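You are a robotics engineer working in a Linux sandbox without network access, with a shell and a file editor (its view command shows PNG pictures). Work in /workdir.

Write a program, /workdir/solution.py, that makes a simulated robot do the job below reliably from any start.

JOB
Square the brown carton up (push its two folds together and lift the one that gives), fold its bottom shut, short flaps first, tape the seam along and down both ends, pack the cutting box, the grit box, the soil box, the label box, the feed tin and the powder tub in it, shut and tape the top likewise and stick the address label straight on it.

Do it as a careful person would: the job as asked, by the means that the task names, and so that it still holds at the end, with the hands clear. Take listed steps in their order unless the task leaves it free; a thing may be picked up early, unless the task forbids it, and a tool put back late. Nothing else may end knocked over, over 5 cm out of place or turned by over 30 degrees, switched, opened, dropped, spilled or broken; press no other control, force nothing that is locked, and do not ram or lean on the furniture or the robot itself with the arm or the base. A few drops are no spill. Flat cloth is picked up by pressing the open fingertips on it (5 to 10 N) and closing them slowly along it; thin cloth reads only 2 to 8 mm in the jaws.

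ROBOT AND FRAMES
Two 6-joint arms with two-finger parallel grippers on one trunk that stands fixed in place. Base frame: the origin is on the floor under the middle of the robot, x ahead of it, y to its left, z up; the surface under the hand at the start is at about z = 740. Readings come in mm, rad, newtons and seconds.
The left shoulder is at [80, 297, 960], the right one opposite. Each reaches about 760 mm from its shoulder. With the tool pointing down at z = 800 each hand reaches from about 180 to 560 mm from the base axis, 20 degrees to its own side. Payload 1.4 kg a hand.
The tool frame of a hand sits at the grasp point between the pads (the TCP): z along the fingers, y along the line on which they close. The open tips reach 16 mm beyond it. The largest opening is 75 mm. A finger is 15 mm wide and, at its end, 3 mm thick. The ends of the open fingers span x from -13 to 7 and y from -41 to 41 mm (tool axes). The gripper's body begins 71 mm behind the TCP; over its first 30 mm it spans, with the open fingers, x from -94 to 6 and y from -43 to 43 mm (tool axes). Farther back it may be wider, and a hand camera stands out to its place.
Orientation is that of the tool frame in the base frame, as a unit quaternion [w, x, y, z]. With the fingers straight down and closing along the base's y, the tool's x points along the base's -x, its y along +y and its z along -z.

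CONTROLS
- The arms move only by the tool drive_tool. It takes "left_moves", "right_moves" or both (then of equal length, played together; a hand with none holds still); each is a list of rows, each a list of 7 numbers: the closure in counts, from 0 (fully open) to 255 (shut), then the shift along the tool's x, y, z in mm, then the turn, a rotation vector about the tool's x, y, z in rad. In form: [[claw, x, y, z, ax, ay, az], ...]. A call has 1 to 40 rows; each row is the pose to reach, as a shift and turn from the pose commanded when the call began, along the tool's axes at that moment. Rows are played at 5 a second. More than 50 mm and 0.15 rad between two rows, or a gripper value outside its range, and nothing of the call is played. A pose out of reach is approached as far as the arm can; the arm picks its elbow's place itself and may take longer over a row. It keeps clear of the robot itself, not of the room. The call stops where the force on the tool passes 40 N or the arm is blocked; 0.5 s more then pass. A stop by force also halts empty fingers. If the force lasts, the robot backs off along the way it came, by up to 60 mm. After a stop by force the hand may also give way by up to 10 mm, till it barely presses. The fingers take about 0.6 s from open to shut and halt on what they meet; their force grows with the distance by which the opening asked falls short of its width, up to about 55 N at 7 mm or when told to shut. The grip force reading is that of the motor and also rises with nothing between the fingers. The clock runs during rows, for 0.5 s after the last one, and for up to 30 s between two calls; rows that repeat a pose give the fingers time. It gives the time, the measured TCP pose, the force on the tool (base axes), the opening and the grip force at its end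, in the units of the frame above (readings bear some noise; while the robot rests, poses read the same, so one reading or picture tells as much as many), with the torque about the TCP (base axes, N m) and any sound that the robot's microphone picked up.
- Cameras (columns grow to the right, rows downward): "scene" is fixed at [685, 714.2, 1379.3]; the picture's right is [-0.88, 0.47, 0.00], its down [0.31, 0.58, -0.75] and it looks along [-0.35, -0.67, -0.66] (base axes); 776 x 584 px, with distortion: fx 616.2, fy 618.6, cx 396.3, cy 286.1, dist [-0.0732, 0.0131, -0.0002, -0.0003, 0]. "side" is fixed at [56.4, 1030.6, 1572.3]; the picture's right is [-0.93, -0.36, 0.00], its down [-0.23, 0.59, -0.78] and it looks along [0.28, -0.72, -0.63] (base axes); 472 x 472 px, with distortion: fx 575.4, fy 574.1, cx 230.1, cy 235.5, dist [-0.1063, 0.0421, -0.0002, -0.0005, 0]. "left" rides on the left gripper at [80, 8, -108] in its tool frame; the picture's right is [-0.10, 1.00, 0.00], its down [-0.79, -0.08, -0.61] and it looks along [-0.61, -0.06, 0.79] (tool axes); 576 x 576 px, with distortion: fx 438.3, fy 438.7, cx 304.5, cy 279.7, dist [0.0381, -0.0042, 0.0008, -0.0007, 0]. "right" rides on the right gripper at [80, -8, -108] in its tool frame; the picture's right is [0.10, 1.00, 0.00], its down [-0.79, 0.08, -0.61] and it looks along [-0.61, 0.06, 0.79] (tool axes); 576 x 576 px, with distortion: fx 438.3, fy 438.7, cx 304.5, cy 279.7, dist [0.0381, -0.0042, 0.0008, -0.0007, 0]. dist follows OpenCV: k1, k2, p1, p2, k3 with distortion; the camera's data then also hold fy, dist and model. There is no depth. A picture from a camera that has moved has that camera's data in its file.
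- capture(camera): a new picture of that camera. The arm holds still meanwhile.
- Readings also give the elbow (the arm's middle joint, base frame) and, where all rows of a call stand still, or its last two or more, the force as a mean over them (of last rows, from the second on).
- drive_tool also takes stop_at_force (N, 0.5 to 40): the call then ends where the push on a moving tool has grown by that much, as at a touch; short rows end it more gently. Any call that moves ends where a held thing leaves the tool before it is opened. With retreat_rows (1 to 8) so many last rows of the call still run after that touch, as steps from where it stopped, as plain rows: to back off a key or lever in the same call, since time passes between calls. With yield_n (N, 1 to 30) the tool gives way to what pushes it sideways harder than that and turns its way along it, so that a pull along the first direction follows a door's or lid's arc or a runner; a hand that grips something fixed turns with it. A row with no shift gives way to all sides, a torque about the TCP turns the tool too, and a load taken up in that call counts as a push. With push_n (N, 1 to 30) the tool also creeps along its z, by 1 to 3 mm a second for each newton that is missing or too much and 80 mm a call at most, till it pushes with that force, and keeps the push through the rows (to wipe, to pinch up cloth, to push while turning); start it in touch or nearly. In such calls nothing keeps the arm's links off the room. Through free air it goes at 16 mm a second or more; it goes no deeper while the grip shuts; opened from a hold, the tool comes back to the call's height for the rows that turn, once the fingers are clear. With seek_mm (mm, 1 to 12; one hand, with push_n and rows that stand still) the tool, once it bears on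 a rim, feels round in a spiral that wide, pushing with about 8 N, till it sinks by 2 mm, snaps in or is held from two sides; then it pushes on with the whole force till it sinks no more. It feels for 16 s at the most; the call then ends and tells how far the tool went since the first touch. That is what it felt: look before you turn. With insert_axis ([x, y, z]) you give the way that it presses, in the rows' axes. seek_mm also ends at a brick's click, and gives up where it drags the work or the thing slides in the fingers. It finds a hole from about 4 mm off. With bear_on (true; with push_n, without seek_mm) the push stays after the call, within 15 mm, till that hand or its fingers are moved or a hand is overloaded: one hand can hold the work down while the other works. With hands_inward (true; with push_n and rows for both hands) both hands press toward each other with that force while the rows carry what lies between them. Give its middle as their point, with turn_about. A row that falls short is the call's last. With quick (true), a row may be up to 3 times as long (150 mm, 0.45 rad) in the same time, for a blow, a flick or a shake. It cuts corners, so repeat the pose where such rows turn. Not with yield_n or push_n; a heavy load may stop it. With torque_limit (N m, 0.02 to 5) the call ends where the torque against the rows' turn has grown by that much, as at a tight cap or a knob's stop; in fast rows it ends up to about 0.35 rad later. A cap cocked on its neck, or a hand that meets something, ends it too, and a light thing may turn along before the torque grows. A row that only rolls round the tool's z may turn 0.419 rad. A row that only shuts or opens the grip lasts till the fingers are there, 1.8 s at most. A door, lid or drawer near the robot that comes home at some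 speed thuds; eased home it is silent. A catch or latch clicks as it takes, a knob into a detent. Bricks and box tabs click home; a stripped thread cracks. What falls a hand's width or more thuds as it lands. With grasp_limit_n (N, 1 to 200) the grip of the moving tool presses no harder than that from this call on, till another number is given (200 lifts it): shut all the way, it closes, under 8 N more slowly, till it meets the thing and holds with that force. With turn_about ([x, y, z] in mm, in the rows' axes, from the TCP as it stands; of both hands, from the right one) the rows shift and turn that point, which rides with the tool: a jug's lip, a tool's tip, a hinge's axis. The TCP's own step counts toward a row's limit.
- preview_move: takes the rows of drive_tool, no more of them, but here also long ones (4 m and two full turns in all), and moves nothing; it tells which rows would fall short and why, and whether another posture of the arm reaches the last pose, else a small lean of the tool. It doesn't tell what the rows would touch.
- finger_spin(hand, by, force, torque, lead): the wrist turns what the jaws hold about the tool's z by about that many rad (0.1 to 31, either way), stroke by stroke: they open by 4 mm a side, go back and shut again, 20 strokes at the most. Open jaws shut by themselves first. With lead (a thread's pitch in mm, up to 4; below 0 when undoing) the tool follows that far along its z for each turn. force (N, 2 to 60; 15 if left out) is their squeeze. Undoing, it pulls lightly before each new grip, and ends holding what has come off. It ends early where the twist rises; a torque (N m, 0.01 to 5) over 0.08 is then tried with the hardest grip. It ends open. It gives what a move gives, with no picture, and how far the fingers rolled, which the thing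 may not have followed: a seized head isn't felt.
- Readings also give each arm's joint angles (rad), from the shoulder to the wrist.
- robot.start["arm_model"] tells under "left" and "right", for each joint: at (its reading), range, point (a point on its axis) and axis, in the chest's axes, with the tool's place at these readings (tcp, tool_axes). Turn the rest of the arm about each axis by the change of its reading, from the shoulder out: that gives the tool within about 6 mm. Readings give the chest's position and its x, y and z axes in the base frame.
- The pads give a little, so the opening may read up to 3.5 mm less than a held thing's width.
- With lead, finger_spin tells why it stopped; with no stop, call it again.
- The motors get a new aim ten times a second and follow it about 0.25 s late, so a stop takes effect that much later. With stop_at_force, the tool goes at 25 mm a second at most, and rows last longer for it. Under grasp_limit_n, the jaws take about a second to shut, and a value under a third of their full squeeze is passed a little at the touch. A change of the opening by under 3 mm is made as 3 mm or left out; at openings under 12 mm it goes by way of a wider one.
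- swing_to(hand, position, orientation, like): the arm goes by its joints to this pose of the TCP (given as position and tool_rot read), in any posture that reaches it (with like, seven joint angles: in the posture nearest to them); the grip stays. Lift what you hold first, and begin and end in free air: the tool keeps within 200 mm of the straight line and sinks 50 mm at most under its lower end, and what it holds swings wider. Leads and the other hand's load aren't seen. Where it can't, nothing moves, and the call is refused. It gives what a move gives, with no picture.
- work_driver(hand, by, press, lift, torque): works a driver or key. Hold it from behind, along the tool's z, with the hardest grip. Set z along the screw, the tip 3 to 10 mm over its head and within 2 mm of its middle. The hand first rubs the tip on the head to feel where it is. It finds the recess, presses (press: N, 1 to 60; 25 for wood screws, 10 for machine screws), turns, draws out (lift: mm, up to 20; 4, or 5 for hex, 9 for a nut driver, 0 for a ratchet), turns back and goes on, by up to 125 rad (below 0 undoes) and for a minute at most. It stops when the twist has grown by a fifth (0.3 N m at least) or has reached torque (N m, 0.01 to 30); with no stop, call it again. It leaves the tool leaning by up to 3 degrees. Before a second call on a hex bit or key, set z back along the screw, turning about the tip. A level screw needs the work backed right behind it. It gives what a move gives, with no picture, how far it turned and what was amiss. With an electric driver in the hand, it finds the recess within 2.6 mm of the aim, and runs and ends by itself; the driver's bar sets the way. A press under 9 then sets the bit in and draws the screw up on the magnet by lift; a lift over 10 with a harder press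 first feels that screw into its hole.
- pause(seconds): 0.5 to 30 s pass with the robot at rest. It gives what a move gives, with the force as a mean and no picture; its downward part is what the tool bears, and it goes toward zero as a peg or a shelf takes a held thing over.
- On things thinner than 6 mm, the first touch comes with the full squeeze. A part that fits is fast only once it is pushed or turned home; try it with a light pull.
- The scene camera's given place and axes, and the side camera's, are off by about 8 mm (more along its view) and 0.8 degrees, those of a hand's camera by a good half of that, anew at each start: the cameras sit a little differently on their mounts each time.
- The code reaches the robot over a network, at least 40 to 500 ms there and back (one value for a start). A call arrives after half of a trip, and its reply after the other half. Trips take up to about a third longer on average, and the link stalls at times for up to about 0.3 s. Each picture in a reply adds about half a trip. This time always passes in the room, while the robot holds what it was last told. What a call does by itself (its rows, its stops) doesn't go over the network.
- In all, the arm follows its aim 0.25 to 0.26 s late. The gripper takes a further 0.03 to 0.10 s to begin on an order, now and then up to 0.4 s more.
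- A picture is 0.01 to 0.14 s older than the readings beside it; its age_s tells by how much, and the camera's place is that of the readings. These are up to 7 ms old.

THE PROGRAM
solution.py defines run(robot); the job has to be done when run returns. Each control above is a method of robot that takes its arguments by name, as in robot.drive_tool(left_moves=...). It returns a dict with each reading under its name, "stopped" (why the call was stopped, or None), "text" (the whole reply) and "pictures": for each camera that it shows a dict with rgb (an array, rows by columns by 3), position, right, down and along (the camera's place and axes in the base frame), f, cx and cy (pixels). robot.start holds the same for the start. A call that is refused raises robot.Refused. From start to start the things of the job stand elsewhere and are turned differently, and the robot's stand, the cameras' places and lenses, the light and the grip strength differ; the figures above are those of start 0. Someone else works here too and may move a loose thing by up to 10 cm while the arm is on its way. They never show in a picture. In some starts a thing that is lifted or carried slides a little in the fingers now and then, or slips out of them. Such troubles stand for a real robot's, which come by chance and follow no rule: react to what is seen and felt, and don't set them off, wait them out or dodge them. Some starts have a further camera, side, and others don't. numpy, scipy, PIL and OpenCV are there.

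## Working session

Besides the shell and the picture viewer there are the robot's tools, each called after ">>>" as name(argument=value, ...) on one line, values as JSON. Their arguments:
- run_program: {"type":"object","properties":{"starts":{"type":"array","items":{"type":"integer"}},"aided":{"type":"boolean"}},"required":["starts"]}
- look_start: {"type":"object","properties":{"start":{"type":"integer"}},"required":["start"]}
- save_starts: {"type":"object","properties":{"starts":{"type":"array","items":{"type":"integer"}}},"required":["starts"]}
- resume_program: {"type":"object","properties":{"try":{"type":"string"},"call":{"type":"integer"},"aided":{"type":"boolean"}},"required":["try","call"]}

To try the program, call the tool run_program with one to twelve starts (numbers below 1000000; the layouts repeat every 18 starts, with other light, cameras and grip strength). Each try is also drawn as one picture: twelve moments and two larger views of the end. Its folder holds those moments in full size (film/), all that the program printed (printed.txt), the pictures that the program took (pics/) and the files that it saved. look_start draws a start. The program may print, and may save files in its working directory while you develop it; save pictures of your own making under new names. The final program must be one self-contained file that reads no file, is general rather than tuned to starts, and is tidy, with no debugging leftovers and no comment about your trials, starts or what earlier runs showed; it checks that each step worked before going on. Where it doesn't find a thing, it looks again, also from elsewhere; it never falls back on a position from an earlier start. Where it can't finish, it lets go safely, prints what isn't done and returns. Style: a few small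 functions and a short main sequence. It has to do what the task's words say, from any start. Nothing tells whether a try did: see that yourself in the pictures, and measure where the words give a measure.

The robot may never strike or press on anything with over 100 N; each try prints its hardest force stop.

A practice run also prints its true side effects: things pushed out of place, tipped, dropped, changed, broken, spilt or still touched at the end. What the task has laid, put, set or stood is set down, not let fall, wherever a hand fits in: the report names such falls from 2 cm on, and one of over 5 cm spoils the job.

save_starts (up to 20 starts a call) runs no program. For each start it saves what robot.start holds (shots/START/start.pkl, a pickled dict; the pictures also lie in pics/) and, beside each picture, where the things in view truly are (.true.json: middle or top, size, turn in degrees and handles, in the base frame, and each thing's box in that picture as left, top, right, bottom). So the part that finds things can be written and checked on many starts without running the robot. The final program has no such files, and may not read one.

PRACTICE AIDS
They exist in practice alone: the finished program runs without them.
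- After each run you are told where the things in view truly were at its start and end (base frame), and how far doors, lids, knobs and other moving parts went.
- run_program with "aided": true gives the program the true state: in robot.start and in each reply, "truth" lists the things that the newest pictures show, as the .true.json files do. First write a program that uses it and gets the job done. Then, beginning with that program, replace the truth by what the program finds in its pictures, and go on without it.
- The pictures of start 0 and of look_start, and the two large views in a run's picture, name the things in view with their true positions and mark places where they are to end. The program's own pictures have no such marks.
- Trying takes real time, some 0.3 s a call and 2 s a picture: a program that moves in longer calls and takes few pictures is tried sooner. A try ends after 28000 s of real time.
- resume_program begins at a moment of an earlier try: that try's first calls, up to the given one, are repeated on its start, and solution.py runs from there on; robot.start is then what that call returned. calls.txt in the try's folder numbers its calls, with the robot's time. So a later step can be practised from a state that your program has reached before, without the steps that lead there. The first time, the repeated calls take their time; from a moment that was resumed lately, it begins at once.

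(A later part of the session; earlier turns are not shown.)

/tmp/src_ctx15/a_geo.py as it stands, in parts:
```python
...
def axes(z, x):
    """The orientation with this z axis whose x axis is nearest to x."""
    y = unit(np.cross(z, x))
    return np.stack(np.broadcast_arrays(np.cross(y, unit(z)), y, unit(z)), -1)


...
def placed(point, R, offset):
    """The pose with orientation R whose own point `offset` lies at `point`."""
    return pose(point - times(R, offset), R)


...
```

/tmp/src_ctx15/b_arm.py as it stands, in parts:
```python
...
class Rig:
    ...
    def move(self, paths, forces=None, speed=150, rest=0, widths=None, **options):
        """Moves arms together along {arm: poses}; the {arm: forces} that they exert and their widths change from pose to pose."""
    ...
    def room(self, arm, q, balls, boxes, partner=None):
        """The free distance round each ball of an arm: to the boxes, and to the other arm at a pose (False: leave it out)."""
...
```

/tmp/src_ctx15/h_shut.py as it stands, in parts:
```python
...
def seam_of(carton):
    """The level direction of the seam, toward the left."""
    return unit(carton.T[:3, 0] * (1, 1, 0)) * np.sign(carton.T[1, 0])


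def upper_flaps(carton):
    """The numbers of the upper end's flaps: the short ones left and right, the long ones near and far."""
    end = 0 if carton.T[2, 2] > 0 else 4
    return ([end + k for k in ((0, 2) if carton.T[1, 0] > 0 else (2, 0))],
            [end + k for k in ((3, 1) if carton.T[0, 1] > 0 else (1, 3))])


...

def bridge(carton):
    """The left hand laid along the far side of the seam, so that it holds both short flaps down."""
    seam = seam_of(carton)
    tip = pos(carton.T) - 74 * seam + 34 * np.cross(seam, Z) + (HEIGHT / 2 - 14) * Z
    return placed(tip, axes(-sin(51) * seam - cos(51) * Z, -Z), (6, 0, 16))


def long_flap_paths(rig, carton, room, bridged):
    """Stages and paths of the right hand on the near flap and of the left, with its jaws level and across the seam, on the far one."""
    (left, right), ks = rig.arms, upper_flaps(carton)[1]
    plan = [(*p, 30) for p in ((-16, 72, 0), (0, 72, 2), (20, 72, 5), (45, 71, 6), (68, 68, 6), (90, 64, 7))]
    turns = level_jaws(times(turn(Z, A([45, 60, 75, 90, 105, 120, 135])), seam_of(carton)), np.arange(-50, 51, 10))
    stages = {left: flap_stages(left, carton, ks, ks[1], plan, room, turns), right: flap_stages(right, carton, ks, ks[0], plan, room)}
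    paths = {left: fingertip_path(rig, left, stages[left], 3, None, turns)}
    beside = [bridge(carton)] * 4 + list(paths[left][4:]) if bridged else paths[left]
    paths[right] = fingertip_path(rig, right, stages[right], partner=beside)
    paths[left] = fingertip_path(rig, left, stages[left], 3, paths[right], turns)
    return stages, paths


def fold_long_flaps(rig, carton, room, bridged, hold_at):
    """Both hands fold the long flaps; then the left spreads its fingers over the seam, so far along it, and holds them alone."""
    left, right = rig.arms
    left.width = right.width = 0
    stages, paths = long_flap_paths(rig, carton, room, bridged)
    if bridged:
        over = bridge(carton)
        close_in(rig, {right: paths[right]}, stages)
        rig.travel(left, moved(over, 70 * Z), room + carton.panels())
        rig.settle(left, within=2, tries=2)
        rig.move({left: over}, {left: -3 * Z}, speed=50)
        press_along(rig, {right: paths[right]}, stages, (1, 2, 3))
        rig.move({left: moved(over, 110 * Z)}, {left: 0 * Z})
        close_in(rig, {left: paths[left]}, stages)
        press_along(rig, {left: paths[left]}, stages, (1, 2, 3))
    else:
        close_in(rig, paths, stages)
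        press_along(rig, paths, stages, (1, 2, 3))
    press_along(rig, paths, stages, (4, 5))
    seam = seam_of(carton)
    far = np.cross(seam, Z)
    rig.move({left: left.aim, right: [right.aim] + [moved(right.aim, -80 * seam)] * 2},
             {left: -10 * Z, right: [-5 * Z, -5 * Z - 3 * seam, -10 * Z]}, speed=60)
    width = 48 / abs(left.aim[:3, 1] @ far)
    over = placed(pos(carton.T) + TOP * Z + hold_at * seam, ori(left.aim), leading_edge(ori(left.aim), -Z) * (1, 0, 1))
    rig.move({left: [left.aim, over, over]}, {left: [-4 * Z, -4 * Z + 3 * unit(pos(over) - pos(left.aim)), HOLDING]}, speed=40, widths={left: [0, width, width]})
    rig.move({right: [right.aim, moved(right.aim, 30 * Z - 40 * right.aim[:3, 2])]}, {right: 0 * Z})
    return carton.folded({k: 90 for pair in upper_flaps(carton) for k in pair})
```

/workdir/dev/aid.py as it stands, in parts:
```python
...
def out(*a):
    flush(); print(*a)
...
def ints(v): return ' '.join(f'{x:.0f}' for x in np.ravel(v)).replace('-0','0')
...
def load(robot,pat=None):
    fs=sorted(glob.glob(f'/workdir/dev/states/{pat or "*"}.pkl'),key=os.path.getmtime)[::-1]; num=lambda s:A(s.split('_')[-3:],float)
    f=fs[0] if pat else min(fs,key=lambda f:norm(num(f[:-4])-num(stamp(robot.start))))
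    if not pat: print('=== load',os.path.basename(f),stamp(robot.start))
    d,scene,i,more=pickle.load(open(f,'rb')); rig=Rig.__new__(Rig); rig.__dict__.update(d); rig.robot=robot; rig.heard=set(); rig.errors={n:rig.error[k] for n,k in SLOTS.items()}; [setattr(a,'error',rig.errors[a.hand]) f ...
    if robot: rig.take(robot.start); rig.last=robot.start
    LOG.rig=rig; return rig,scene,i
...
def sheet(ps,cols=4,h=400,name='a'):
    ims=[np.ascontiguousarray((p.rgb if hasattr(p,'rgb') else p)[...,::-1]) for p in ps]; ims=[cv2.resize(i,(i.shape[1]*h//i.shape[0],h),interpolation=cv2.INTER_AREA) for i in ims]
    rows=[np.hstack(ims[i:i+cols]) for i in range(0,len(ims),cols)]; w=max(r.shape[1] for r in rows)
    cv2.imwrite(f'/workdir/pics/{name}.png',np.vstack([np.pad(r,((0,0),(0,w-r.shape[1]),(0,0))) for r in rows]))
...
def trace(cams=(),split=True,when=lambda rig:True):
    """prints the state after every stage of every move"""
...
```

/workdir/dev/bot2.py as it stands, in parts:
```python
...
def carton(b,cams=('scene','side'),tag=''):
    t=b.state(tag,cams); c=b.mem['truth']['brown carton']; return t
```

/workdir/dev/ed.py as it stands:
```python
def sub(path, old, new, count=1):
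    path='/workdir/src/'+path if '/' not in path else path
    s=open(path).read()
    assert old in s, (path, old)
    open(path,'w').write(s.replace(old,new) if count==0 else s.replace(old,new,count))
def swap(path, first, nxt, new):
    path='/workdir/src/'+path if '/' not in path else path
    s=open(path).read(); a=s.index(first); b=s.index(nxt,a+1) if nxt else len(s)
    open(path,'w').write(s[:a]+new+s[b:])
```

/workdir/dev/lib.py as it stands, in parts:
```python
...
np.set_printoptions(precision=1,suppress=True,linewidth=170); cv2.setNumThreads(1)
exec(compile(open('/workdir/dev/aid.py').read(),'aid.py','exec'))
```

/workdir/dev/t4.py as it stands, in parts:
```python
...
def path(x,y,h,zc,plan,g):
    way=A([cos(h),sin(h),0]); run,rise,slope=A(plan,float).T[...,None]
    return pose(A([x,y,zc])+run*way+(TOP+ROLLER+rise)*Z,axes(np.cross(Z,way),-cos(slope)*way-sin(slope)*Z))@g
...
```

```bash
cd /workdir; cat dev/log*.txt | cut -c1-330
```

```text
=== load 06-665_7_475_873.00_281.4_239.9.pkl 873.00_281.1_240.0
406 -10 795 93 88 93 88 2 1 1 4
    tip:7 tip:5 tip:5
in t896 406 -12 792 h143 f[122 0 113 2] [488] l 337 34 828 e-14 4 14 r3 F3 -3 10 w0 | r 470 -50 814 e-1 -1 -5 r1 F4 2 2 w0
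pressed t899 406 -12 792 h142 f[123 0 112 2] [491] l 338 34 827 e-12 4 14 r3 F3 -4 9 w0 | r 472 -50 814 e2 -1 -5 r1 F4 1 3 w0
  free after 0.5 3.5 t906 406 -12 792 h142 f[70 0 65 0] [497] l 354 24 894 e0 0 -1 r0 F-1 -1 -1 w0
pressed t910 406 -12 792 h142 f[124 0 112 0] [500] l 354 30 822 e3 0 8 r1 F4 -2 7 w0 | r 473 -50 814 e3 -1 -5 r1 F7 2 2 w0
  free after 5 3.5 t922 406 -12 792 h143 f[74 0 68 0] [506] l 354 25 895 e0 1 -1 r0 F1 -1 -2 w0
pressed t925 406 -12 792 h142 f[124 0 125 0] [509] l 348 34 813 e-3 4 0 r1 F4 -3 3 w0 | r 473 -50 813 e3 -1 -6 r1 F0 2 1 w0
  free after 30 3.5 t962 406 -12 792 h143 f[75 0 76 0] [515] l 355 25 892 e0 1 -3 r0 F0 -1 -1 w0
pressed t966 406 -12 792 h142 f[126 0 126 0] [518] l 338 42 822 e-12 12 8 r4 F4 -4 8 w0 | r 479 -53 815 e8 -4 -4 r2 F4 2 6 w0
  free after 1 7 t974 406 -12 792 h143 f[76 0 76 0] [524] l 355 24 894 e0 1 -1 r0 F0 -1 -2 w0
pressed t978 406 -12 792 h142 f[126 0 126 0] [527] l 339 41 821 e-12 11 7 r4 F5 -5 9 w0 | r 479 -53 815 e9 -5 -4 r2 F6 2 5 w0
  free after 30 7 t1015 406 -12 792 h142 f[76 0 76 0] [533] l 355 24 895 e1 0 -1 r0 F0 0 -1 w0
pressed t1018 406 -12 792 h142 f[126 0 126 0] [536] l 340 42 820 e-11 12 7 r4 F5 -4 9 w0 | r 481 -54 816 e10 -5 -3 r2 F2 2 4 w0
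  free after 1 7 t1027 406 -12 792 h142 f[76 0 76 0] [542] l 356 24 894 e2 1 -1 r0 F0 0 -1 w0
pressed t1030 406 -12 792 h142 f[126 0 126 0] [545] l 341 42 820 e-10 12 6 r3 F4 -5 8 w0 | r 479 -54 815 e9 -5 -3 r3 F3 2 5 w0
  free after 1 7 t1039 406 -12 792 h142 f[76 0 76 0] [551] l 354 25 895 e0 1 0 r0 F-1 0 -1 w0
later t1060 406 -12 792 h142 f[76 0 76 0] [554] l 355 24 897 e1 1 2 r0 F0 0 -2 w0
```

```bash
cd /workdir; cat src/e_see.py
```

```text
# ---------------------------------------------------------------- finding things by the outlines of their colours

# Hue, and the range of saturation over which a pixel comes to count as this colour.
TINTS = {'card': (-55, .06, .3), 'tape': (-54, .42, .56), 'gun': (-146, .1, .4), 'soil box': (-46, .25, .65), 'feed tin': (-79, .2, .7),
         'powder tub': (19, .1, .4), 'label box': (139, .1, .35), 'cutting box': (-124, .1, .45)}


@functools.lru_cache(32)
def shades(shot):
    """Each pixel's hue, saturation and brightness, freed of the camera's colour cast, and whether it is hidden."""
    logs = np.log(cv2.GaussianBlur(shot.rgb, (0, 0), .7).astype(np.float32) + 8)
    tint = logs[..., ::2] - logs[..., 1:2]
    for radius in (.3, .2):
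        some = tint[::4, ::4].reshape(-1, 2)
        tint -= np.median(some[norm(some) <= max(radius, np.percentile(norm(some), 5))], axis=0)
    return (*np.float16([heading(tint), norm(tint), logs.mean(2) - 5]), shot.clear() == 0)


@functools.lru_cache(56)
def colour_map(shot, colour):
    """How much each pixel is of a colour, from 0 to 1; for white and grey, its brightness."""
    hue, chroma, light = np.float32(shades(shot)[:3])
    if colour in TINTS:
        middle, low, high = TINTS[colour]
        return np.clip((chroma - low) / (high - low), 0, 1) * np.clip(2 - np.abs(hue - middle) / 11, 0, 1)
    return (light - chroma) / .6 if colour == 'white' else np.where(chroma < .25, light / .6, np.nan)


def outline(colour, T, size, count=3):
    """Points round a rectangle or, for one size, a disc in the xy plane of T, and their outward directions."""
    if len(size) == 1:
        outs = times(turn(Z, np.arange(0, 360, 90 / count)), X)
        points = outs * size[0] / 2
    else:
        outs = np.repeat([X, Y, -X, -Y], count, 0)
        points = (outs + np.tile(np.linspace(-.8, .8, count), 4)[:, None] * np.cross(Z, outs)) * (*size, 0) / 2
    back = ori(T).swapaxes(-1, -2)
    return colour, points @ back + pos(T)[..., None, :], outs @ back


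def contrast(shots, outlines, gap):
    """For each of a batch of models the sum of the colour steps across its outlines, and how many were in view."""
    total = seen = 0
    for colour, points, outs, *only in outlines:
        pairs = np.stack([points - gap * outs, points + gap * outs]).astype(np.float32)
        for shot in only or shots:
            sharp = colour_map(shot, colour)
            soft = cv2.GaussianBlur(sharp, (0, 0), np.clip(.35 * gap * shot.K[0, 0] / norm(points[0, 0] - pos(shot.T)), .5, 8))
            soft[shades(shot)[3]] = np.nan
            pixels = shot.project(pairs).reshape(2 * len(points), -1, 2)
            inner, outer = cv2.remap(soft, pixels, None, cv2.INTER_LINEAR, borderValue=np.nan).reshape(pairs.shape[:-1])
            total, seen = total + np.nansum(np.clip(inner - outer, -1, 1), 1), seen + np.isfinite(inner - outer).sum(1)
    return total, seen


def fit(shots, model, guess, spread, step, gaps=(12, 7, 4, 2.5, 1.6), doubt=np.inf):
    """The numbers within `spread` of a guess for which a model's outlines fit best, and the mean colour step there.

    `step` is the change of each number that moves the outlines by about 1 mm.
    """
    random, guess, spread, step = np.random.default_rng(0), A(guess, float), A(spread, float), A(step, float)
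    count = int(np.clip(np.prod(1 + 1.6 * spread / (gaps[0] * step)), 300, 15000))
    tries = np.vstack([guess, guess + spread * random.uniform(-1, 1, (count, len(guess)))])
    for gap in np.repeat(gaps, 2):
        total, seen = np.hstack([contrast(shots, model(some), gap) for some in np.array_split(tries, len(tries) // 3000 + 1)])
        score = total - ((tries - guess) / doubt) ** 2 @ np.ones(len(guess))
        order, leaders = np.argsort(-score), []
        while len(order) and len(leaders) < gap:
            kin = norm((tries[order] - tries[order[0]]) / step) < 2.5 * gap
            leaders.append(tries[order[kin][:4]].mean(0))
            order = order[~kin]
        best = score.argmax()
        tries = np.repeat(leaders, 400 // len(leaders), 0)
        tries = np.vstack([leaders, tries + .45 * gap * step * (spread > 0) * random.normal(size=tries.shape)])
    return tries[0], total[best] / (seen[best] + 10)


def flat_pose(numbers, height):
    """Level frames from rows of x, y and heading."""
    return pose(numbers[..., :3] * (1, 1, 0) + height * Z, turn(Z, numbers[..., 2]))


GUN, FEEDER = 'tape gun', 'label feeder'
SIZES = {'powder tub': (43, 43, 40), 'label box': (90, 34, 24), 'feed tin': (51, 51, 38), 'soil box': (90, 54, 40),
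         'cutting box': (105, 44, 40), 'grit box': (85, 52, 38), GUN: (307, 125, 58), FEEDER: (142, 120, 75)}
LABEL, LABEL_AT = A([114., 76]), pose((-14, 0, 37.5))


def thing(name, T):
    return Record(name=name, **vars(box(T, SIZES[name])))


def roll_outlines(T, count=3):
    face = T @ pose((37.5, 7.5, 22))
    return [outline('gun', face, (73,), count), outline('card', face, (106,), count)]


def thing_outlines(name, T):
    length, width, height = SIZES[name]
    top = moved(T, height / 2 * Z)
    if name == FEEDER:
        return [outline('white', T @ LABEL_AT, LABEL, 4)]
    if name == GUN:
        return roll_outlines(T) + [outline('gun', T @ pose((-88.5, -17.5, up)), (126, 22), 5) for up in (-13, 13)]
    if length == width:
        return [outline(name, moved(top, -down * Z), (length,)) for down in (0, 10)]
    if name not in TINTS:
        return [outline('grey', top, (length - 8, .78 * width))]
    return [outline('white', top, (length - 8, .78 * width))] + [outline(name, moved(top, -down * Z), (length, width)) for down in (0, height)]


def fit_thing(shots, name, guess, spread):
    """The thing as it is seen on the table, given how far its x, y and heading may be from a guess; None if it is not seen."""
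    length, width, height = SIZES[name]
    numbers, quality = fit(shots, lambda n: thing_outlines(name, flat_pose(n, TABLE + height / 2)),
                           guess, A(spread) * (1, 1, length > width), (1, 1, 140 / length))
    note('thing', name, numbers, quality, shots)  # DEV
    return thing(name, flat_pose(numbers, TABLE + height / 2)) if quality > (.1 if name == GUN else .16) else None


def refit(shots, item):
    guess = (*pos(item.T)[:2], heading(item.T[:3, 0]))
    return fit_thing(shots, item.name, guess, (115, 115, 45 if item.name in (GUN, FEEDER) else 90))


def carton_edges(carton):
    """Points on the edges of the carton's panels, and their outward directions."""
    parts = [outline('card', b.T @ pose(R=axes(X, Y)), 2 * b.half[1:], 4)[1:] for b in carton.panels()]
    return [np.concatenate(part, -2) for part in zip(*parts)]


def border(shot, carton):
    """Which of the carton's edge points lie on its border in a picture, and the directions straight across the border there."""
    points, outs = carton_edges(carton)
    normals, covered = np.repeat([b.T[:3, 0] for b in carton.panels()], 16, 0), np.zeros(shot.rgb.shape[:2], np.uint8)
    across = unit(np.cross(np.cross(normals, outs), points - pos(shot.T)))
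    across *= np.sign((across * outs).sum(1, keepdims=True))
    for b in carton.panels():
        corners = shot.project(apply(b.T, A(list(itertools.product((-1, 1), repeat=3))) * b.half))
        cv2.fillConvexPoly(covered, cv2.convexHull(np.int32(corners.clip(-5000, 5000))), 1)
    free = ndimage.map_coordinates(covered, shot.project(points + 5 * across).T[::-1], order=0) == 0
    return free, across[free], np.abs((across * normals).sum(1, keepdims=True))[free] * across[free] * CARD / 2


def resting(carton):
    """The carton raised or lowered on to the table."""
    lowest = np.min([b.T[..., 2, 3] - np.abs(b.T[..., 2, :3]) @ b.half for b in carton.panels()], axis=0)
    return carton.but(T=moved(carton.T, (TABLE - lowest)[..., None] * Z))


def fit_carton(shots, cartons, shift=110, swing=30, corner=5, flaps=0):
    """The carton as it is seen, given the states it may be in and how far its place, heading, corner and flaps may differ; or None."""
    def attempt(carton):
        def varied(n):
            T = pose(n[..., :3] * (1, 1, 0), turn(Z, n[..., 2]) @ ori(carton.T))
            return resting(Carton(T, np.maximum(2, n[..., 3]), n[..., 4:]))

        def model(n):
            points = carton_edges(varied(n))[0]
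            return [('card', points[:, free] + skin, across, shot) for shot, (free, across, skin) in zip(shots, borders)]
        upper = (np.arange(8) < 4) == (carton.T[2, 2] > 0)
        numbers, shape = np.r_[pos(carton.T)[:2], 0, carton.corner, carton.flaps], np.r_[corner * (carton.corner > 2), flaps * upper]
        for spread, gaps in ((np.r_[shift, shift, swing, 0 * shape], (18, 10)), (np.r_[5 + corner, 5 + corner, 4, shape], (9, 6)),
                             (np.r_[4, 4, 2, shape / 3], (5, 3.5)), (np.r_[2, 2, 1, shape / 6], (3, 2))):
            borders = [border(shot, varied(numbers)) for shot in shots]
            numbers = fit(shots, model, numbers, spread, np.r_[1, 1, .45, .5, [.8] * 8], gaps, np.r_[[np.inf] * 3, shape + 1])[0]
        total, seen = contrast(shots, model(numbers[None]), 4)
        return varied(numbers), total[0] / (seen[0] + 10)
    found, quality = max(map(attempt, cartons), key=lambda result: result[1])
    note('carton', found, cartons[0], quality, shots)  # DEV
    return found if quality > .42 else None


def find_board(points):
    """The sloping board, from the features that lie above the other things."""
    high = points[(points[:, 2] > TABLE + 50) & (points[:, 0] > 450)]
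    back = high[:, 0] - (high[:, 2] - 873) * np.tan(np.radians(28))
    on = np.abs(back - np.median(back)) < 20
    if on.sum() < 10:
        raise Failed('the board is not seen')
    slope, at = np.polyfit(high[on, 1], back[on], 1)
    low, top = high[on, 1].min(), high[on, 1].max()
    face = pose((at + slope * (low + top) / 2, (low + top) / 2, 873), turn(Z, -np.degrees(slope)) @ turn(Y, 28.))
    return box(face @ pose(30 * X), (60, max(430, 840 - (top - low)), 304))


class Scene:
    """Where the things are, as last seen."""

    def __init__(self, board):
        self.board, self.things, self.packed, self.carton = board, {}, [], None
        self.shots = []         # the newest pictures
        self.spot = None        # where the carton is to stand
        self.home = None        # where the tape gun belongs

    def room(self, *but):
        return [self.board] + [item for name, item in self.things.items() if name not in but]

    def boxes(self, *but):
        return self.room(*but) + (self.carton.panels() if self.carton else [])

    def on_table(self, points):
        """How far points lie inside the part of the table that the things' first places show to be there."""
        return np.minimum(points[..., 0] - self.near, self.left - points[..., 1])


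def seek(rig, scene, what, target, finder, shots=(), arms=None, distance=480):
    """Looks at a place, and again from elsewhere, until the finder sees its thing in the pictures."""
    found, shots = shots and finder(shots), list(shots)
    scene.shots = shots
    for bearing in (45, -10, 80):
        if found:
            return found
        for arm in rig.arms if arms is None else arms:
            shots.append(look(rig, arm, target, distance, scene.boxes(), -bearing * arm.side))
        shots += [rig.shoot(name) for name in rig.fixed]
        found = finder(shots)
    if not found:
        raise Failed(f'the {what} is not seen')
    return found


def see_thing(rig, scene, name):
    item = scene.things[name]
    arm = rig.left if item.T[1, 3] > -60 else rig.right
    item.T = seek(rig, scene, name, pos(item.T), lambda shots: refit(shots, item), arms=[arm], distance=360).T
    return item


def see_carton(rig, scene, expected=None, arms=None, **doubts):
    """Finds the carton anew; the first of the expected states is the likely one."""
    expected = expected or [scene.carton]
    scene.carton = expected[0]

    def finder(shots):
        return fit_carton(shots, expected, **doubts) or fit_carton(shots, expected, **{**doubts, 'shift': 230, 'swing': 60})
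    scene.carton = seek(rig, scene, 'carton', pos(scene.carton.T), finder, arms=arms)
    return scene.carton


def find_things(rig):
    """Calibrates the arms and cameras and finds everything on the table."""
    shots = survey(rig)
    scene = Scene(find_board(calibrate(rig, shots)))
    for arm in rig.arms:
        arm.aim = arm.T
    regions = {GUN: ((470, -420, 5), (170, 170, 35)), FEEDER: ((690, -260, 0), (180, 200, 40))}
    for name in SIZES:
        guess, spread = regions.get(name, ((480, 200, 0), (320, 300, 90)))
        scene.things[name] = seek(rig, scene, name, A([*guess[:2], TABLE]), lambda s: fit_thing(s, name, guess, spread), shots)
    flat = lying(A([430, 90, TABLE + CARD]), -Y, 2.)
    scene.carton = seek(rig, scene, 'carton', pos(flat.T), lambda s: fit_carton(s, [flat], 190, 35), shots)
    points = np.vstack([apply(item.T, rim(item.half)) for item in scene.things.values()])
    scene.near, scene.left = min(points[:, 0].min(), scene.carton.T[0, 3] - 120), points[:, 1].max()
    return scene
```

```bash
cd /workdir; cat src/j_pack.py; grep -n "def bring" -A200 src/g_turn.py
```

```text
# ---------------------------------------------------------------- packing

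# The places in the carton: away from the robot, and along the seam.
GOODS = {'powder tub': (17, -93), 'label box': (-4, 26), 'feed tin': (54, -49),
         'soil box': (-52, -69), 'cutting box': (-57, 34), 'grit box': (53, 25)}


def spins(item):
    """The turns that leave an item as it is."""
    return pose(R=turn(Z, np.arange(0, 360, 20 if item.half[0] == item.half[1] else 180)))


def grips(item):
    """Hand poses in an item's frame, and how ill each suits."""
    length, width, height = item.half
    ways = A(list(itertools.product(np.r_[-56, -48, -42, -36, -30:31:10], np.unique(A([-1, -.5, 0, .5, 1]) * (length - 12) * (length > width)))))
    points = ways[:, 1:] * X + max(height - 12, 5) * Z
    return placed(points, turn(Y, ways[:, 0]) @ DOWN, (-1, 0, 7)), norm(ways / (50, 40)) ** 2


def reach_costs(rig, arm, poses, boxes, width):
    return rig.strain(arm, poses.reshape(-1, 4, 4), boxes, width=width, partner=False, point=BEYOND).reshape(poses.shape[:-2])


def open_for(item):
    return min(75, 2 * item.half[1] + 30)


def table_holds(rig, arm, item, frames, room, rolls=(0,)):
    """For an item at each of the frames and each grip: the best hand pose and its cost."""
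    rolls = np.repeat(rolls, len(spins(item)))
    stances = np.resize(spins(item), (len(rolls), 4, 4)) @ placed(5 * Z, turn(X, rolls), 5 * Z)
    poses = (frames[:, None] @ stances)[:, None] @ grips(item)[0][:, None]
    costs = np.maximum(*[reach_costs(rig, arm, moved(poses, lift * Z), room, open_for(item)) for lift in (0, 55)]) + (rolls / 8) ** 2
    return np.take_along_axis(poses, costs.argmin(2)[..., None, None, None], 2)[:, :, 0], costs.min(2)


def shaft(carton):
    """Thick walls round the inside of the open carton."""
    return [box(carton.wall(k) @ pose((15 - CARD / 2, 0, np.sign(carton.T[2, 2]) * FLAP / 2)), (30, (WIDTH, LENGTH)[k % 2], HEIGHT + FLAP))
            for k in range(4)]


def packing_paths(rig, arm, item, carton, boxes):
    """For each grip the best way down between the flaps to the item's place, and its cost."""
    (across, along), (_, width, height), frame = GOODS[item.name], item.half, level_frame(carton)
    side, rolls, (holds, dislike) = np.sign(across), A([0, 9, 18]), grips(item)
    edge = (across - side * width, along, TABLE + 9)
    rests = frame @ placed(A(edge), turn(Y, -side * rolls), (-side * width, 0, -height)) @ pose(R=turn(Z, 90))
    finals = (rests[:, None] @ spins(item)).reshape(-1, 4, 4) @ holds[:, None]
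    sides, ends = boxes + shaft(carton)[1::2], shaft(carton)[::2]
    costs = sum(reach_costs(rig, arm, finals, near, 2 * width + 8) for near in (sides, ends)) + np.repeat(rolls / 18, len(spins(item)))
    picks = np.argsort(costs, axis=1)[:, :2]
    finals, costs = np.take_along_axis(finals, picks[..., None, None], 1), np.take_along_axis(costs, picks, 1)
    lifts, shifts, leans = A([(220, 1, 1), (145, 1, .6), (85, 1, .2), (46, 0, 0), (0, 0, 0)]).T[..., None]
    outward = np.cross(unit(pos(frame) - (60, 300 * arm.side, 0)), Z)
    paths = A([pose(pos(finals)[:, :, None] + lifts * Z + shifts * times(ori(frame), (-.4 * across, shift, 0)),
                    rot(np.radians(lean * leans) * outward) @ ori(finals)[:, :, None]) for shift in (-20, 0, 20) for lean in (0, 25)])
    paths = np.moveaxis(paths, 0, 1).reshape(len(holds), -1, 5, 4, 4)
    costs = np.tile(costs, 6) + reach_costs(rig, arm, paths[:, :, :3], sides + ends, 2 * width + 8).max(2) + np.repeat([0, .3] * 3, 2)
    return paths[np.arange(len(holds)), costs.argmin(1)], costs.min(1) + dislike


def spare_places(scene, item, keep_off, near, count):
    """Free places for an item on the table, those nearest to a point first, and how cramped they are."""
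    spots = A(list(itertools.product(range(200, 681, 20), range(-100, 501, 20), (0,) if len(spins(item)) > 2 else (0, 45, 90, 135))), float)
    frames = flat_pose(spots, item.T[2, 3])
    points = apply(frames[:, None], rim(item.half))
    cramped = (np.maximum(0, 26 - clearance(points, scene.boxes(item.name), table=False).min(1)) / 8) ** 2
    cramped += (np.maximum(0, -clearance(points, keep_off, table=False).min(1)) / 4) ** 2 + (np.maximum(0, -scene.on_table(points).min(1)) / 4) ** 2
    cramped += norm(pos(frames) - near) / 200
    best = np.argsort(cramped)[:count // len(spins(item))]
    return frames[best], cramped[best]


def table_takes(rig, item, boxes):
    return {arm: table_holds(rig, arm, item, item.T[None], boxes, (0, -9, 9, -17, 17)) for arm in rig.arms}


def plan_shift(rig, scene, item, takes, keep_off, near, inward=None):
    """An arm, its grip and its path to a spare place, from where the item is easy to take again or to pack."""
    frames, cramped = spare_places(scene, item, keep_off, near, 200)
    puts, options = {arm: table_holds(rig, arm, item, frames, scene.boxes(item.name)) for arm in rig.arms}, []
    onward = np.min([(puts[arm][1] + (inward[arm] if inward else grips(item)[1])).min(1) for arm in rig.arms], axis=0)
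    for arm, (poses, costs) in takes.items():
        total = costs + puts[arm][1] + (onward + cramped)[:, None] + grips(item)[1]
        i, k = np.unravel_index(total.argmin(), total.shape)
        path = moved(puts[arm][0][i, k], A([[55], [1]]) * Z)
        options.append(Record(cost=total[i, k] + 4, arm=arm, grip=inv(item.T) @ poses[0, k], path=path, place=frames[i]))
    return min(options, key=lambda o: o.cost)


def plan_packing(rig, scene, item):
    """An arm, its grip and its path into the carton, or else to a place from where the item can be packed."""
    takes, options, inward = table_takes(rig, item, scene.boxes(item.name)), [], {}
    for arm, (poses, costs) in takes.items():
        paths, inward[arm] = packing_paths(rig, arm, item, scene.carton, scene.room(item.name) + scene.packed)
        k = (costs[0] + inward[arm]).argmin()
        options.append(Record(cost=costs[0, k] + inward[arm][k], arm=arm, grip=inv(item.T) @ poses[0, k], path=paths[k], place=None))
    if min(o.cost for o in options) > 13:
        options.append(plan_shift(rig, scene, item, takes, [], pos(scene.carton.T), inward))
    return min(options, key=lambda o: o.cost)


def packed_box(item, carton):
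    across, along = GOODS[item.name]
    return box(level_frame(carton) @ pose((across, along, TABLE + 8 + item.half[2]), turn(Z, 90)), 2 * item.half - 8)


def easiest(rig, scene, names):
    """The item that is easiest to take, with a liking for the order of the names."""
    def cost(item):
        return min((table_holds(rig, arm, item, item.T[None], scene.boxes(item.name), (0, -17, 17))[1][0] + grips(item)[1]).min()
                   for arm in rig.arms) + 2 * names.index(item.name)
    return min((scene.things[name] for name in names), key=cost)


def grasp(rig, scene, arm, name, grip, width, force):
    """Takes a thing with the hand at a pose in its frame, if it is still in its place; otherwise finds it anew."""
    item, before = scene.things[name], scene.things[name].T

    def unmoved(seen):
        return seen and norm(pos(seen.T) - pos(before)) < 12 and apart(ori(seen.T), ori(before)) < 10
    arm.width, arm.point = min(75, width + 30), np.zeros(3)
    rig.travel(arm, moved(before @ grip, 55 * Z), scene.boxes(), rest=1)
    seen = refit([rig.shoot(arm.hand)], item)
    if unmoved(seen):
        item.T = between(before, seen.T, .7)
    elif unmoved(see_thing(rig, scene, name)):
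        rig.travel(arm, moved(item.T @ grip, 55 * Z), scene.boxes())
    else:
        return False
    rig.move({arm: moved(item.T @ grip, 28 * Z)}, speed=80)
    rig.settle(arm, within=1.5, tries=2)
    rig.move({arm: item.T @ grip}, speed=50)
    rig.settle(arm, within=2, tries=1)
    rig.grip(arm, 0, grasp_limit_n=force)
    note('grip', name, arm.opening, width)  # DEV
    arm.least, arm.hold = width - 9, grip @ pose(pos(inv(item.T @ grip) @ arm.T) * (1, 0, 1))
    if abs(arm.opening - width) < 7:
        return True
    rig.grip(arm, min(75, width + 30), grasp_limit_n=200)
    rig.move({arm: moved(arm.aim, 55 * Z)})
    see_thing(rig, scene, name)
    return False


def ease_down(rig, arm, goal):
    """Lowers what is held; if it lands on a neighbour, feels round for the gap."""
    rig.move({arm: moved(goal, 12 * Z)}, speed=40, rest=1)
    for bearing in range(0, 720, 80):
        height = arm.T[2, 3] - goal[2, 3]
        if height < 19:
            break
        note('feel', round(height))  # DEV
        rig.move({arm: moved(goal, (height - 12) * Z + times(turn(Z, bearing), (8 + bearing / 60) * X))}, speed=40, rest=1)
    rig.move({arm: moved(arm.aim, (max(goal[2, 3], arm.T[2, 3] - 19) - arm.aim[2, 3]) * Z)}, speed=40, rest=1)


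def transfer(rig, scene, item, plan):
    """Takes an item and sets it down at the end of the plan's path."""
    arm, (length, width, height) = plan.arm, item.half
    note('cost', item.name[:4] + arm.hand[0] + ('' if plan.place is None else '>'), plan.cost)  # DEV
    if not grasp(rig, scene, arm, item.name, plan.grip, 2 * width, 9):
        return
    arm.load = [(*apply(inv(plan.grip), x * (length - width) * X), np.hypot(width, height)) for x in (-1, 0, 1)]
    rig.move({arm: moved(arm.aim, 55 * Z)}, speed=100)
    rig.travel(arm, plan.path[0], scene.boxes(item.name), speed=170)
    if plan.place is None:
        rig.move({arm: plan.path[:-2]}, speed=90)
    rig.move({arm: plan.path[-2]}, speed=60)
    rig.settle(arm, within=2, tries=2)
    ease_down(rig, arm, plan.path[-1])
    arm.load = []
    rig.grip(arm, 2 * width + 8, grasp_limit_n=200)
    rig.move({arm: plan.path[-2::-1]}, speed=90)
    if plan.place is None:
        scene.packed.append(packed_box(scene.things.pop(item.name), scene.carton))
    else:
        item.T = plan.place


def pack(rig, scene):
    bring(rig, scene, 22)
    for _ in range(14):
        names = [name for name in GOODS if name in scene.things]
        if not names:
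            return
        item = easiest(rig, scene, names)
        plan = plan_packing(rig, scene, item)
        park(rig, rig.other(plan.arm), scene.boxes())
        transfer(rig, scene, item, plan)
        see_carton(rig, scene, shift=40, flaps=10)
    raise Failed('not all goods are packed')


def working_zone(scene, goal):
    """Boxes round where the carton and the hands will pass."""
    flat = [box(T, (450, 200, 300)) for T in between(scene.carton.T, goal.T, (.5, 1))] + [box(goal.T, (510, 200, 120))]
    return flat + [box(scene.spot @ pose((x, y, TABLE)), (across, along, 200)) for x, y, across, along in ((-35, 0, 330, 290), (0, -5, 94, 354))]


def make_room(rig, scene):
    """Lays the gun ready and moves goods out of the carton's way."""
    fixed = scene.room(GUN, *GOODS)
    scene.spot = work_spot(scene, fixed)
    zone = working_zone(scene, elbow_room(scene, fixed))
    shift_gun(rig, scene, handy_place(rig, scene, zone))
    park(rig, rig.right, scene.boxes())
    for _ in range(8):
        names = [name for name, item in scene.things.items() if name in GOODS and clearance(apply(item.T, rim(item.half)), zone, False).min() < -10]
        if not names:
            return
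        item = easiest(rig, scene, names)
        plan = plan_shift(rig, scene, item, table_takes(rig, item, scene.boxes(item.name)), zone, pos(item.T))
        if norm(pos(plan.place) - pos(item.T)) < 15:
            return
        transfer(rig, scene, item, plan)
108:def bring(rig, scene, within):
109-    """Slides the standing carton until it is near enough to its spot."""
110-    for _ in range(3):
111-        now, height = level_frame(scene.carton), min(scene.carton.T[2, 3] - TABLE + 15, 115)
112-        if norm(pos(now) - pos(scene.spot)) < within and apart(ori(now), ori(scene.spot)) < within / 3:
113-            return
114-        plan = [(part, 0, height) for part in (0, .5, .9, 1, 1)]
115-        see_carton(rig, scene, [carry(rig, scene.carton, scene.spot, scene.room(), plan, 9 if scene.packed else 6)], corner=10)
116-
117-
118-def stand_on_end(rig, scene):
119-    if scene.carton.corner < 84:
120-        square_up(rig, scene)
121-    standing = stand_up(rig, scene.carton, scene.spot @ pose(14 * Y), scene.room())
122-    if see_carton(rig, scene, [standing, scene.carton], corner=8, flaps=12).T[2, 2] < .5:
123-        raise Failed('the carton still lies on its side')
124-
125-
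126-# Lifted by its near side, the carton swings on to the far one; lifted low by its open end, it swings on to its bottom.
127-LAYING_OVER = (0, -62, 141), (.4, -54, 168), (.8, -40, 195), (1, -25, 216), (1, -20, 216), (1, -12, 182), (1, 5, 150)
128-RIGHTING = (0, -43, 52), (.3, -43, 76), (.7, -38, 98), (1, -32, 110), (1, -30, 100), (1, -30, 90)
129-
130-
131-def tape_on_top(shots, carton):
132-    top = level_frame(carton) @ pose((TABLE + HEIGHT + FLAP) * Z)
133-    return fit(shots, lambda n: [outline('tape', top @ flat_pose(n, 0), (48, LENGTH), 6)], (0, 0, 0), (15, 0, 5), (1, 1, .5), (7, 4))[1] > .15
134-
135-
136-def see_turned(rig, scene, expected):
137-    """Finds the carton with its bottom taped; if it stands, the tape tells which end is up."""
138-    carton = see_carton(rig, scene, expected, flaps=10)
139-    if abs(carton.T[2, 2]) > .5 and tape_on_top(scene.shots, carton) != (carton.T[2, 2] > 0):
140-        other_way = resting(carton.but(T=pose(pos(carton.T), turn(seam_of(carton), 180.) @ ori(carton.T)), flaps=expected[0].flaps))
141-        scene.carton = fit_carton(scene.shots, [other_way], 20, 5, flaps=10) or other_way
142-
143-
144-def turn_over(rig, scene):
145-    for attempt in range(5):
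146-        carton = scene.carton
147-        if carton.T[2, 2] < -.5:
148-            return
149-        plan, squeeze = (LAYING_OVER, 9) if carton.T[2, 2] > .5 else (RIGHTING, 8 - attempt)
150-        see_turned(rig, scene, [carry(rig, carton, scene.spot, scene.room(), plan, squeeze, 90), carton])
151-    raise Failed('the carton does not come upright')
```

```bash
cd /workdir; cat > /tmp/e.py <<'EOF'
import sys; sys.path.insert(0,'/workdir/dev')
from ed import *
swap('h_shut.py','def bridge','def long_flap_paths','''def bridge(carton):
    """The left hand laid along the far side of the seam, so that its fingertips and its camera hold both short flaps down."""
    seam = seam_of(carton)
    tip = pos(carton.T) - 78 * seam + 34 * np.cross(seam, Z) + (HEIGHT / 2 - 16) * Z
    return placed(tip, axes(-sin(51) * seam - cos(51) * Z, -Z), (6, 0, 16))


''')
sub('h_shut.py','''        rig.move({left: over}, {left: -3 * Z}, speed=50)
''','''        left.point = A([51., 4, -40])
        rig.move({left: over}, {left: -9 * Z}, speed=50, rest=2)
''')
EOF
python3 /tmp/e.py; cat > dev/exp.py <<'EOF'
from lib import *
import lib
def run(robot):
    rig,scene,i=load(robot); c=scene.carton; out(ints(pos(c.T)),ints(c.flaps),upper_flaps(c))
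    trace(('side' if 'side' in rig.fixed else 'scene',),when=lambda r:r.left.force.any() or r.left.point[0]>9)
    fold_long_flaps(rig, scene.carton, scene.room(), True, 65)
    sheet([s.rgb[60:330,100:370] for s in rig.shots[:16:2]],4,330)
EOF
rm -f dev/log* pics/a.png
```

```text
(no output)
```

>>> resume_program(try="129_start6", call=496, aided=true)

```text
start 6: the program ran to its end; ended at 966 s after 78 calls; force stops 0; side effects: pk carton back top is still touched; pk carton front top is still touched; picture: runs/136_start6/film.png
truly, at the start (base frame, mm): brown carton middle [325.0, 15.0, 742.0], turned -90.0 degrees; cutting box middle [208.0, 409.0, 760.0], turned 83.0 degrees; brown carton inside top [280.0, 15.0, 828.0], turned -90.0 degrees; grit box middle [230.0, 225.0, 759.0], turned 0.0 degrees; soil box middle [389.0, 348.0, 760.0], turned 179.0 degrees; label box middle [424.0, 193.0, 752.0], turned 152.0 degrees; feed tin middle [524.0, 159.0, 759.0], turned 12.0 degrees; powder tub middle [535.0, 385.0, 760.0], turned 158.0 degrees; address label middle [550.0, -210.0, 815.0], turned -90.0 degrees; brown carton left bottom flap middle [235.0, 50.0, 749.0], turned to 0.0 degrees (shut 90.0, open 0.0); brown carton left wall middle [325.0, 50.0, 749.0], turned to 2.0 degrees (shut 90.0, open 0.0); brown carton front bottom flap middle [231.0, 15.0, 742.0], turned to 0.0 degrees (shut 90.0, open 0.0); brown carton left top flap middle [415.0, 50.0, 749.0], turned to 0.0 degrees (shut 90.0, open 0.0); brown carton front top flap middle [419.0, 15.0, 742.0], turned to 0.0 degrees (shut 90.0, open 0.0); brown carton back bottom flap middle [231.0, -155.0, 752.0], turned to 0.0 degrees (shut 90.0, open 0.0); brown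 carton back wall middle [325.0, -155.0, 752.0], turned to 178.0 degrees (shut 90.0, open 0.0)
truly, at the end (base frame, mm): brown carton middle [470.0, 53.0, 792.0], turned -38.0 degrees; soil box middle [438.0, -92.0, 767.0], turned 143.0 degrees; powder tub middle [494.0, -57.0, 767.0], turned 59.0 degrees; address label middle [550.0, -210.0, 815.0], turned -90.0 degrees; brown carton left top flap middle [353.0, 33.0, 839.0], turned to 90.0 degrees (shut 90.0, open 0.0); brown carton front top flap middle [443.0, 19.0, 844.0], turned to 88.3 degrees (shut 90.0, open 0.0); brown carton back top flap middle [387.0, -48.0, 843.0], turned to 90.3 degrees (shut 90.0, open 0.0); brown carton left wall middle [319.0, 60.0, 792.0], turned to 90.8 degrees (shut 90.0, open 0.0); brown carton right top flap middle [477.0, -63.0, 839.0], turned to 90.0 degrees (shut 90.0, open 0.0); brown carton back wall middle [360.0, -82.0, 792.0], turned to 89.2 degrees (shut 90.0, open 0.0); brown carton right wall middle [511.0, -90.0, 792.0], turned to 90.8 degrees (shut 90.0, open 0.0); brown carton right bottom flap middle [477.0, -63.0, 745.0], turned to 89.7 degrees (shut 90.0, open 0.0); label feeder middle [576.0, -210.0, 777.0], turned -90.0 degrees; leaflet middle [666.0, 120.0, 873.0], turned -90.0 degrees; green tape gun middle [344.0, -502.0, 769.0], turned 20.0 degrees
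truly, parts that move: brown carton left bottom flap turns from 90 (shut) to 0 (open) degrees: 0 at the start, 0 to 89.7 on the way, 89.7 at the end; brown carton left wall turns from 90 (shut) to 0 (open) degrees: 2 at the start, 2 to 92.1 on the way, 90.8 at the end; brown carton front bottom flap turns from 90 (shut) to 0 (open) degrees: 0 at the start, 0 to 0 on the way, 0 at the end; brown carton left top flap turns from 90 (shut) to 0 (open) degrees: 0 at the start, 0 to 98.3 on the way, 90 at the end; brown carton front top flap turns from 90 (shut) to 0 (open) degrees: 0 at the start, 0 to 90.3 on the way, 88.3 at the end; brown carton back bottom flap turns from 90 (shut) to 0 (open) degrees: 0 at the start, 0 to 90 on the way, 90 at the end; brown carton back wall turns from 90 (shut) to 0 (open) degrees: 178 at the start, 87.9 to 178 on the way, 89.2 at the end; brown carton back top flap turns from 90 (shut) to 0 (open) degrees: 0.2 at the start, 0.2 to 90.3 on the way, 90.3 at the end
```

```bash
cd /workdir; cat dev/log*.txt | cut -c1-330
```

```text
=== load 06-665_8_496_913.20_253.9_259.2.pkl 913.20_253.6_259.1
406 -12 795 93 88 93 88 72 2 60 1 ([6, 4], [5, 7])
    tip:9
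406 -12 792 h143 k92 f[112 0 98 0] [505] l 426 20 822 e-9 6 -8 r2 F1 -2 9 w0
406 -12 792 h142 k92 f[112 2 98 0] [509] r 324 -59 916 e3 0 1 r1 F-4 -2 0 w0
406 -12 792 h142 k92 f[112 19 98 0] [513] r 332 -40 909 e-3 -1 -3 r1 F-6 -6 3 w0
406 -12 792 h142 k92 f[112 46 98 0] [517] r 348 -18 892 e-4 1 -3 r1 F-4 -5 4 w0
406 -12 792 h143 k92 f[85 46 89 0] [521] l 435 14 943 e0 0 3 r1 F1 -1 -2 w0
407 -11 792 h142 k92 f[86 46 88 11] [530] l 431 70 907 e4 11 -1 r2 F2 7 3 w0
407 -12 792 h142 k91 f[88 48 88 46] [534] l 409 42 889 e-3 12 -11 r3 F-1 7 2 w0
407 -12 792 h142 k91 f[89 69 89 68] [538] l 401 31 870 e-3 13 -5 r3 F-1 7 3 w0 | r 360 -9 871 e-11 0 -6 r3 F-5 -3 6 w0
407 -12 792 h142 k91 f[90 90 90 90] [542] l 398 27 847 e-3 11 -3 r2 F-3 5 6 w0 | r 363 -7 850 e-9 1 -2 r2 F1 0 7 w0
407 -12 792 h142 k91 f[90 90 90 90] [546] l 398 27 847 e-2 11 -3 r2 F0 2 10 w0 | r 363 -7 850 e-9 1 -2 r2 F-1 1 2 w0
407 -12 792 h142 k91 f[90 90 90 90] [550] l 398 27 847 e-2 11 -3 r2 F-1 2 10 w0 | r 435 -59 849 e0 -2 -3 r1 F-2 2 5 w0
407 -12 792 h142 k91 f[90 90 90 90] [554] l 398 27 847 e-2 11 -3 r2 F0 2 11 w0 | r 435 -59 848 e0 -2 -4 r1 F1 1 9 w0
407 -12 792 h142 k91 f[90 90 90 90] [558] l 398 27 848 e-2 11 -2 r3 F-2 4 3 w0
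407 -12 792 h142 k91 f[90 90 90 88] [562] l 359 24 850 e3 2 0 r1 F6 -2 3 w68
407 -12 792 h142 k91 f[90 90 90 88] [566] l 359 24 848 e3 2 -1 r1 F1 0 15 w68
407 -12 792 h142 k91 f[90 90 90 88] [570] r 435 -58 851 e1 -1 -1 r0 F-4 0 0 w0
407 -12 792 h142 k91 f[90 90 90 88] [574] r 426 -92 899 e0 -1 -3 r0 F1 0 -2 w0
```

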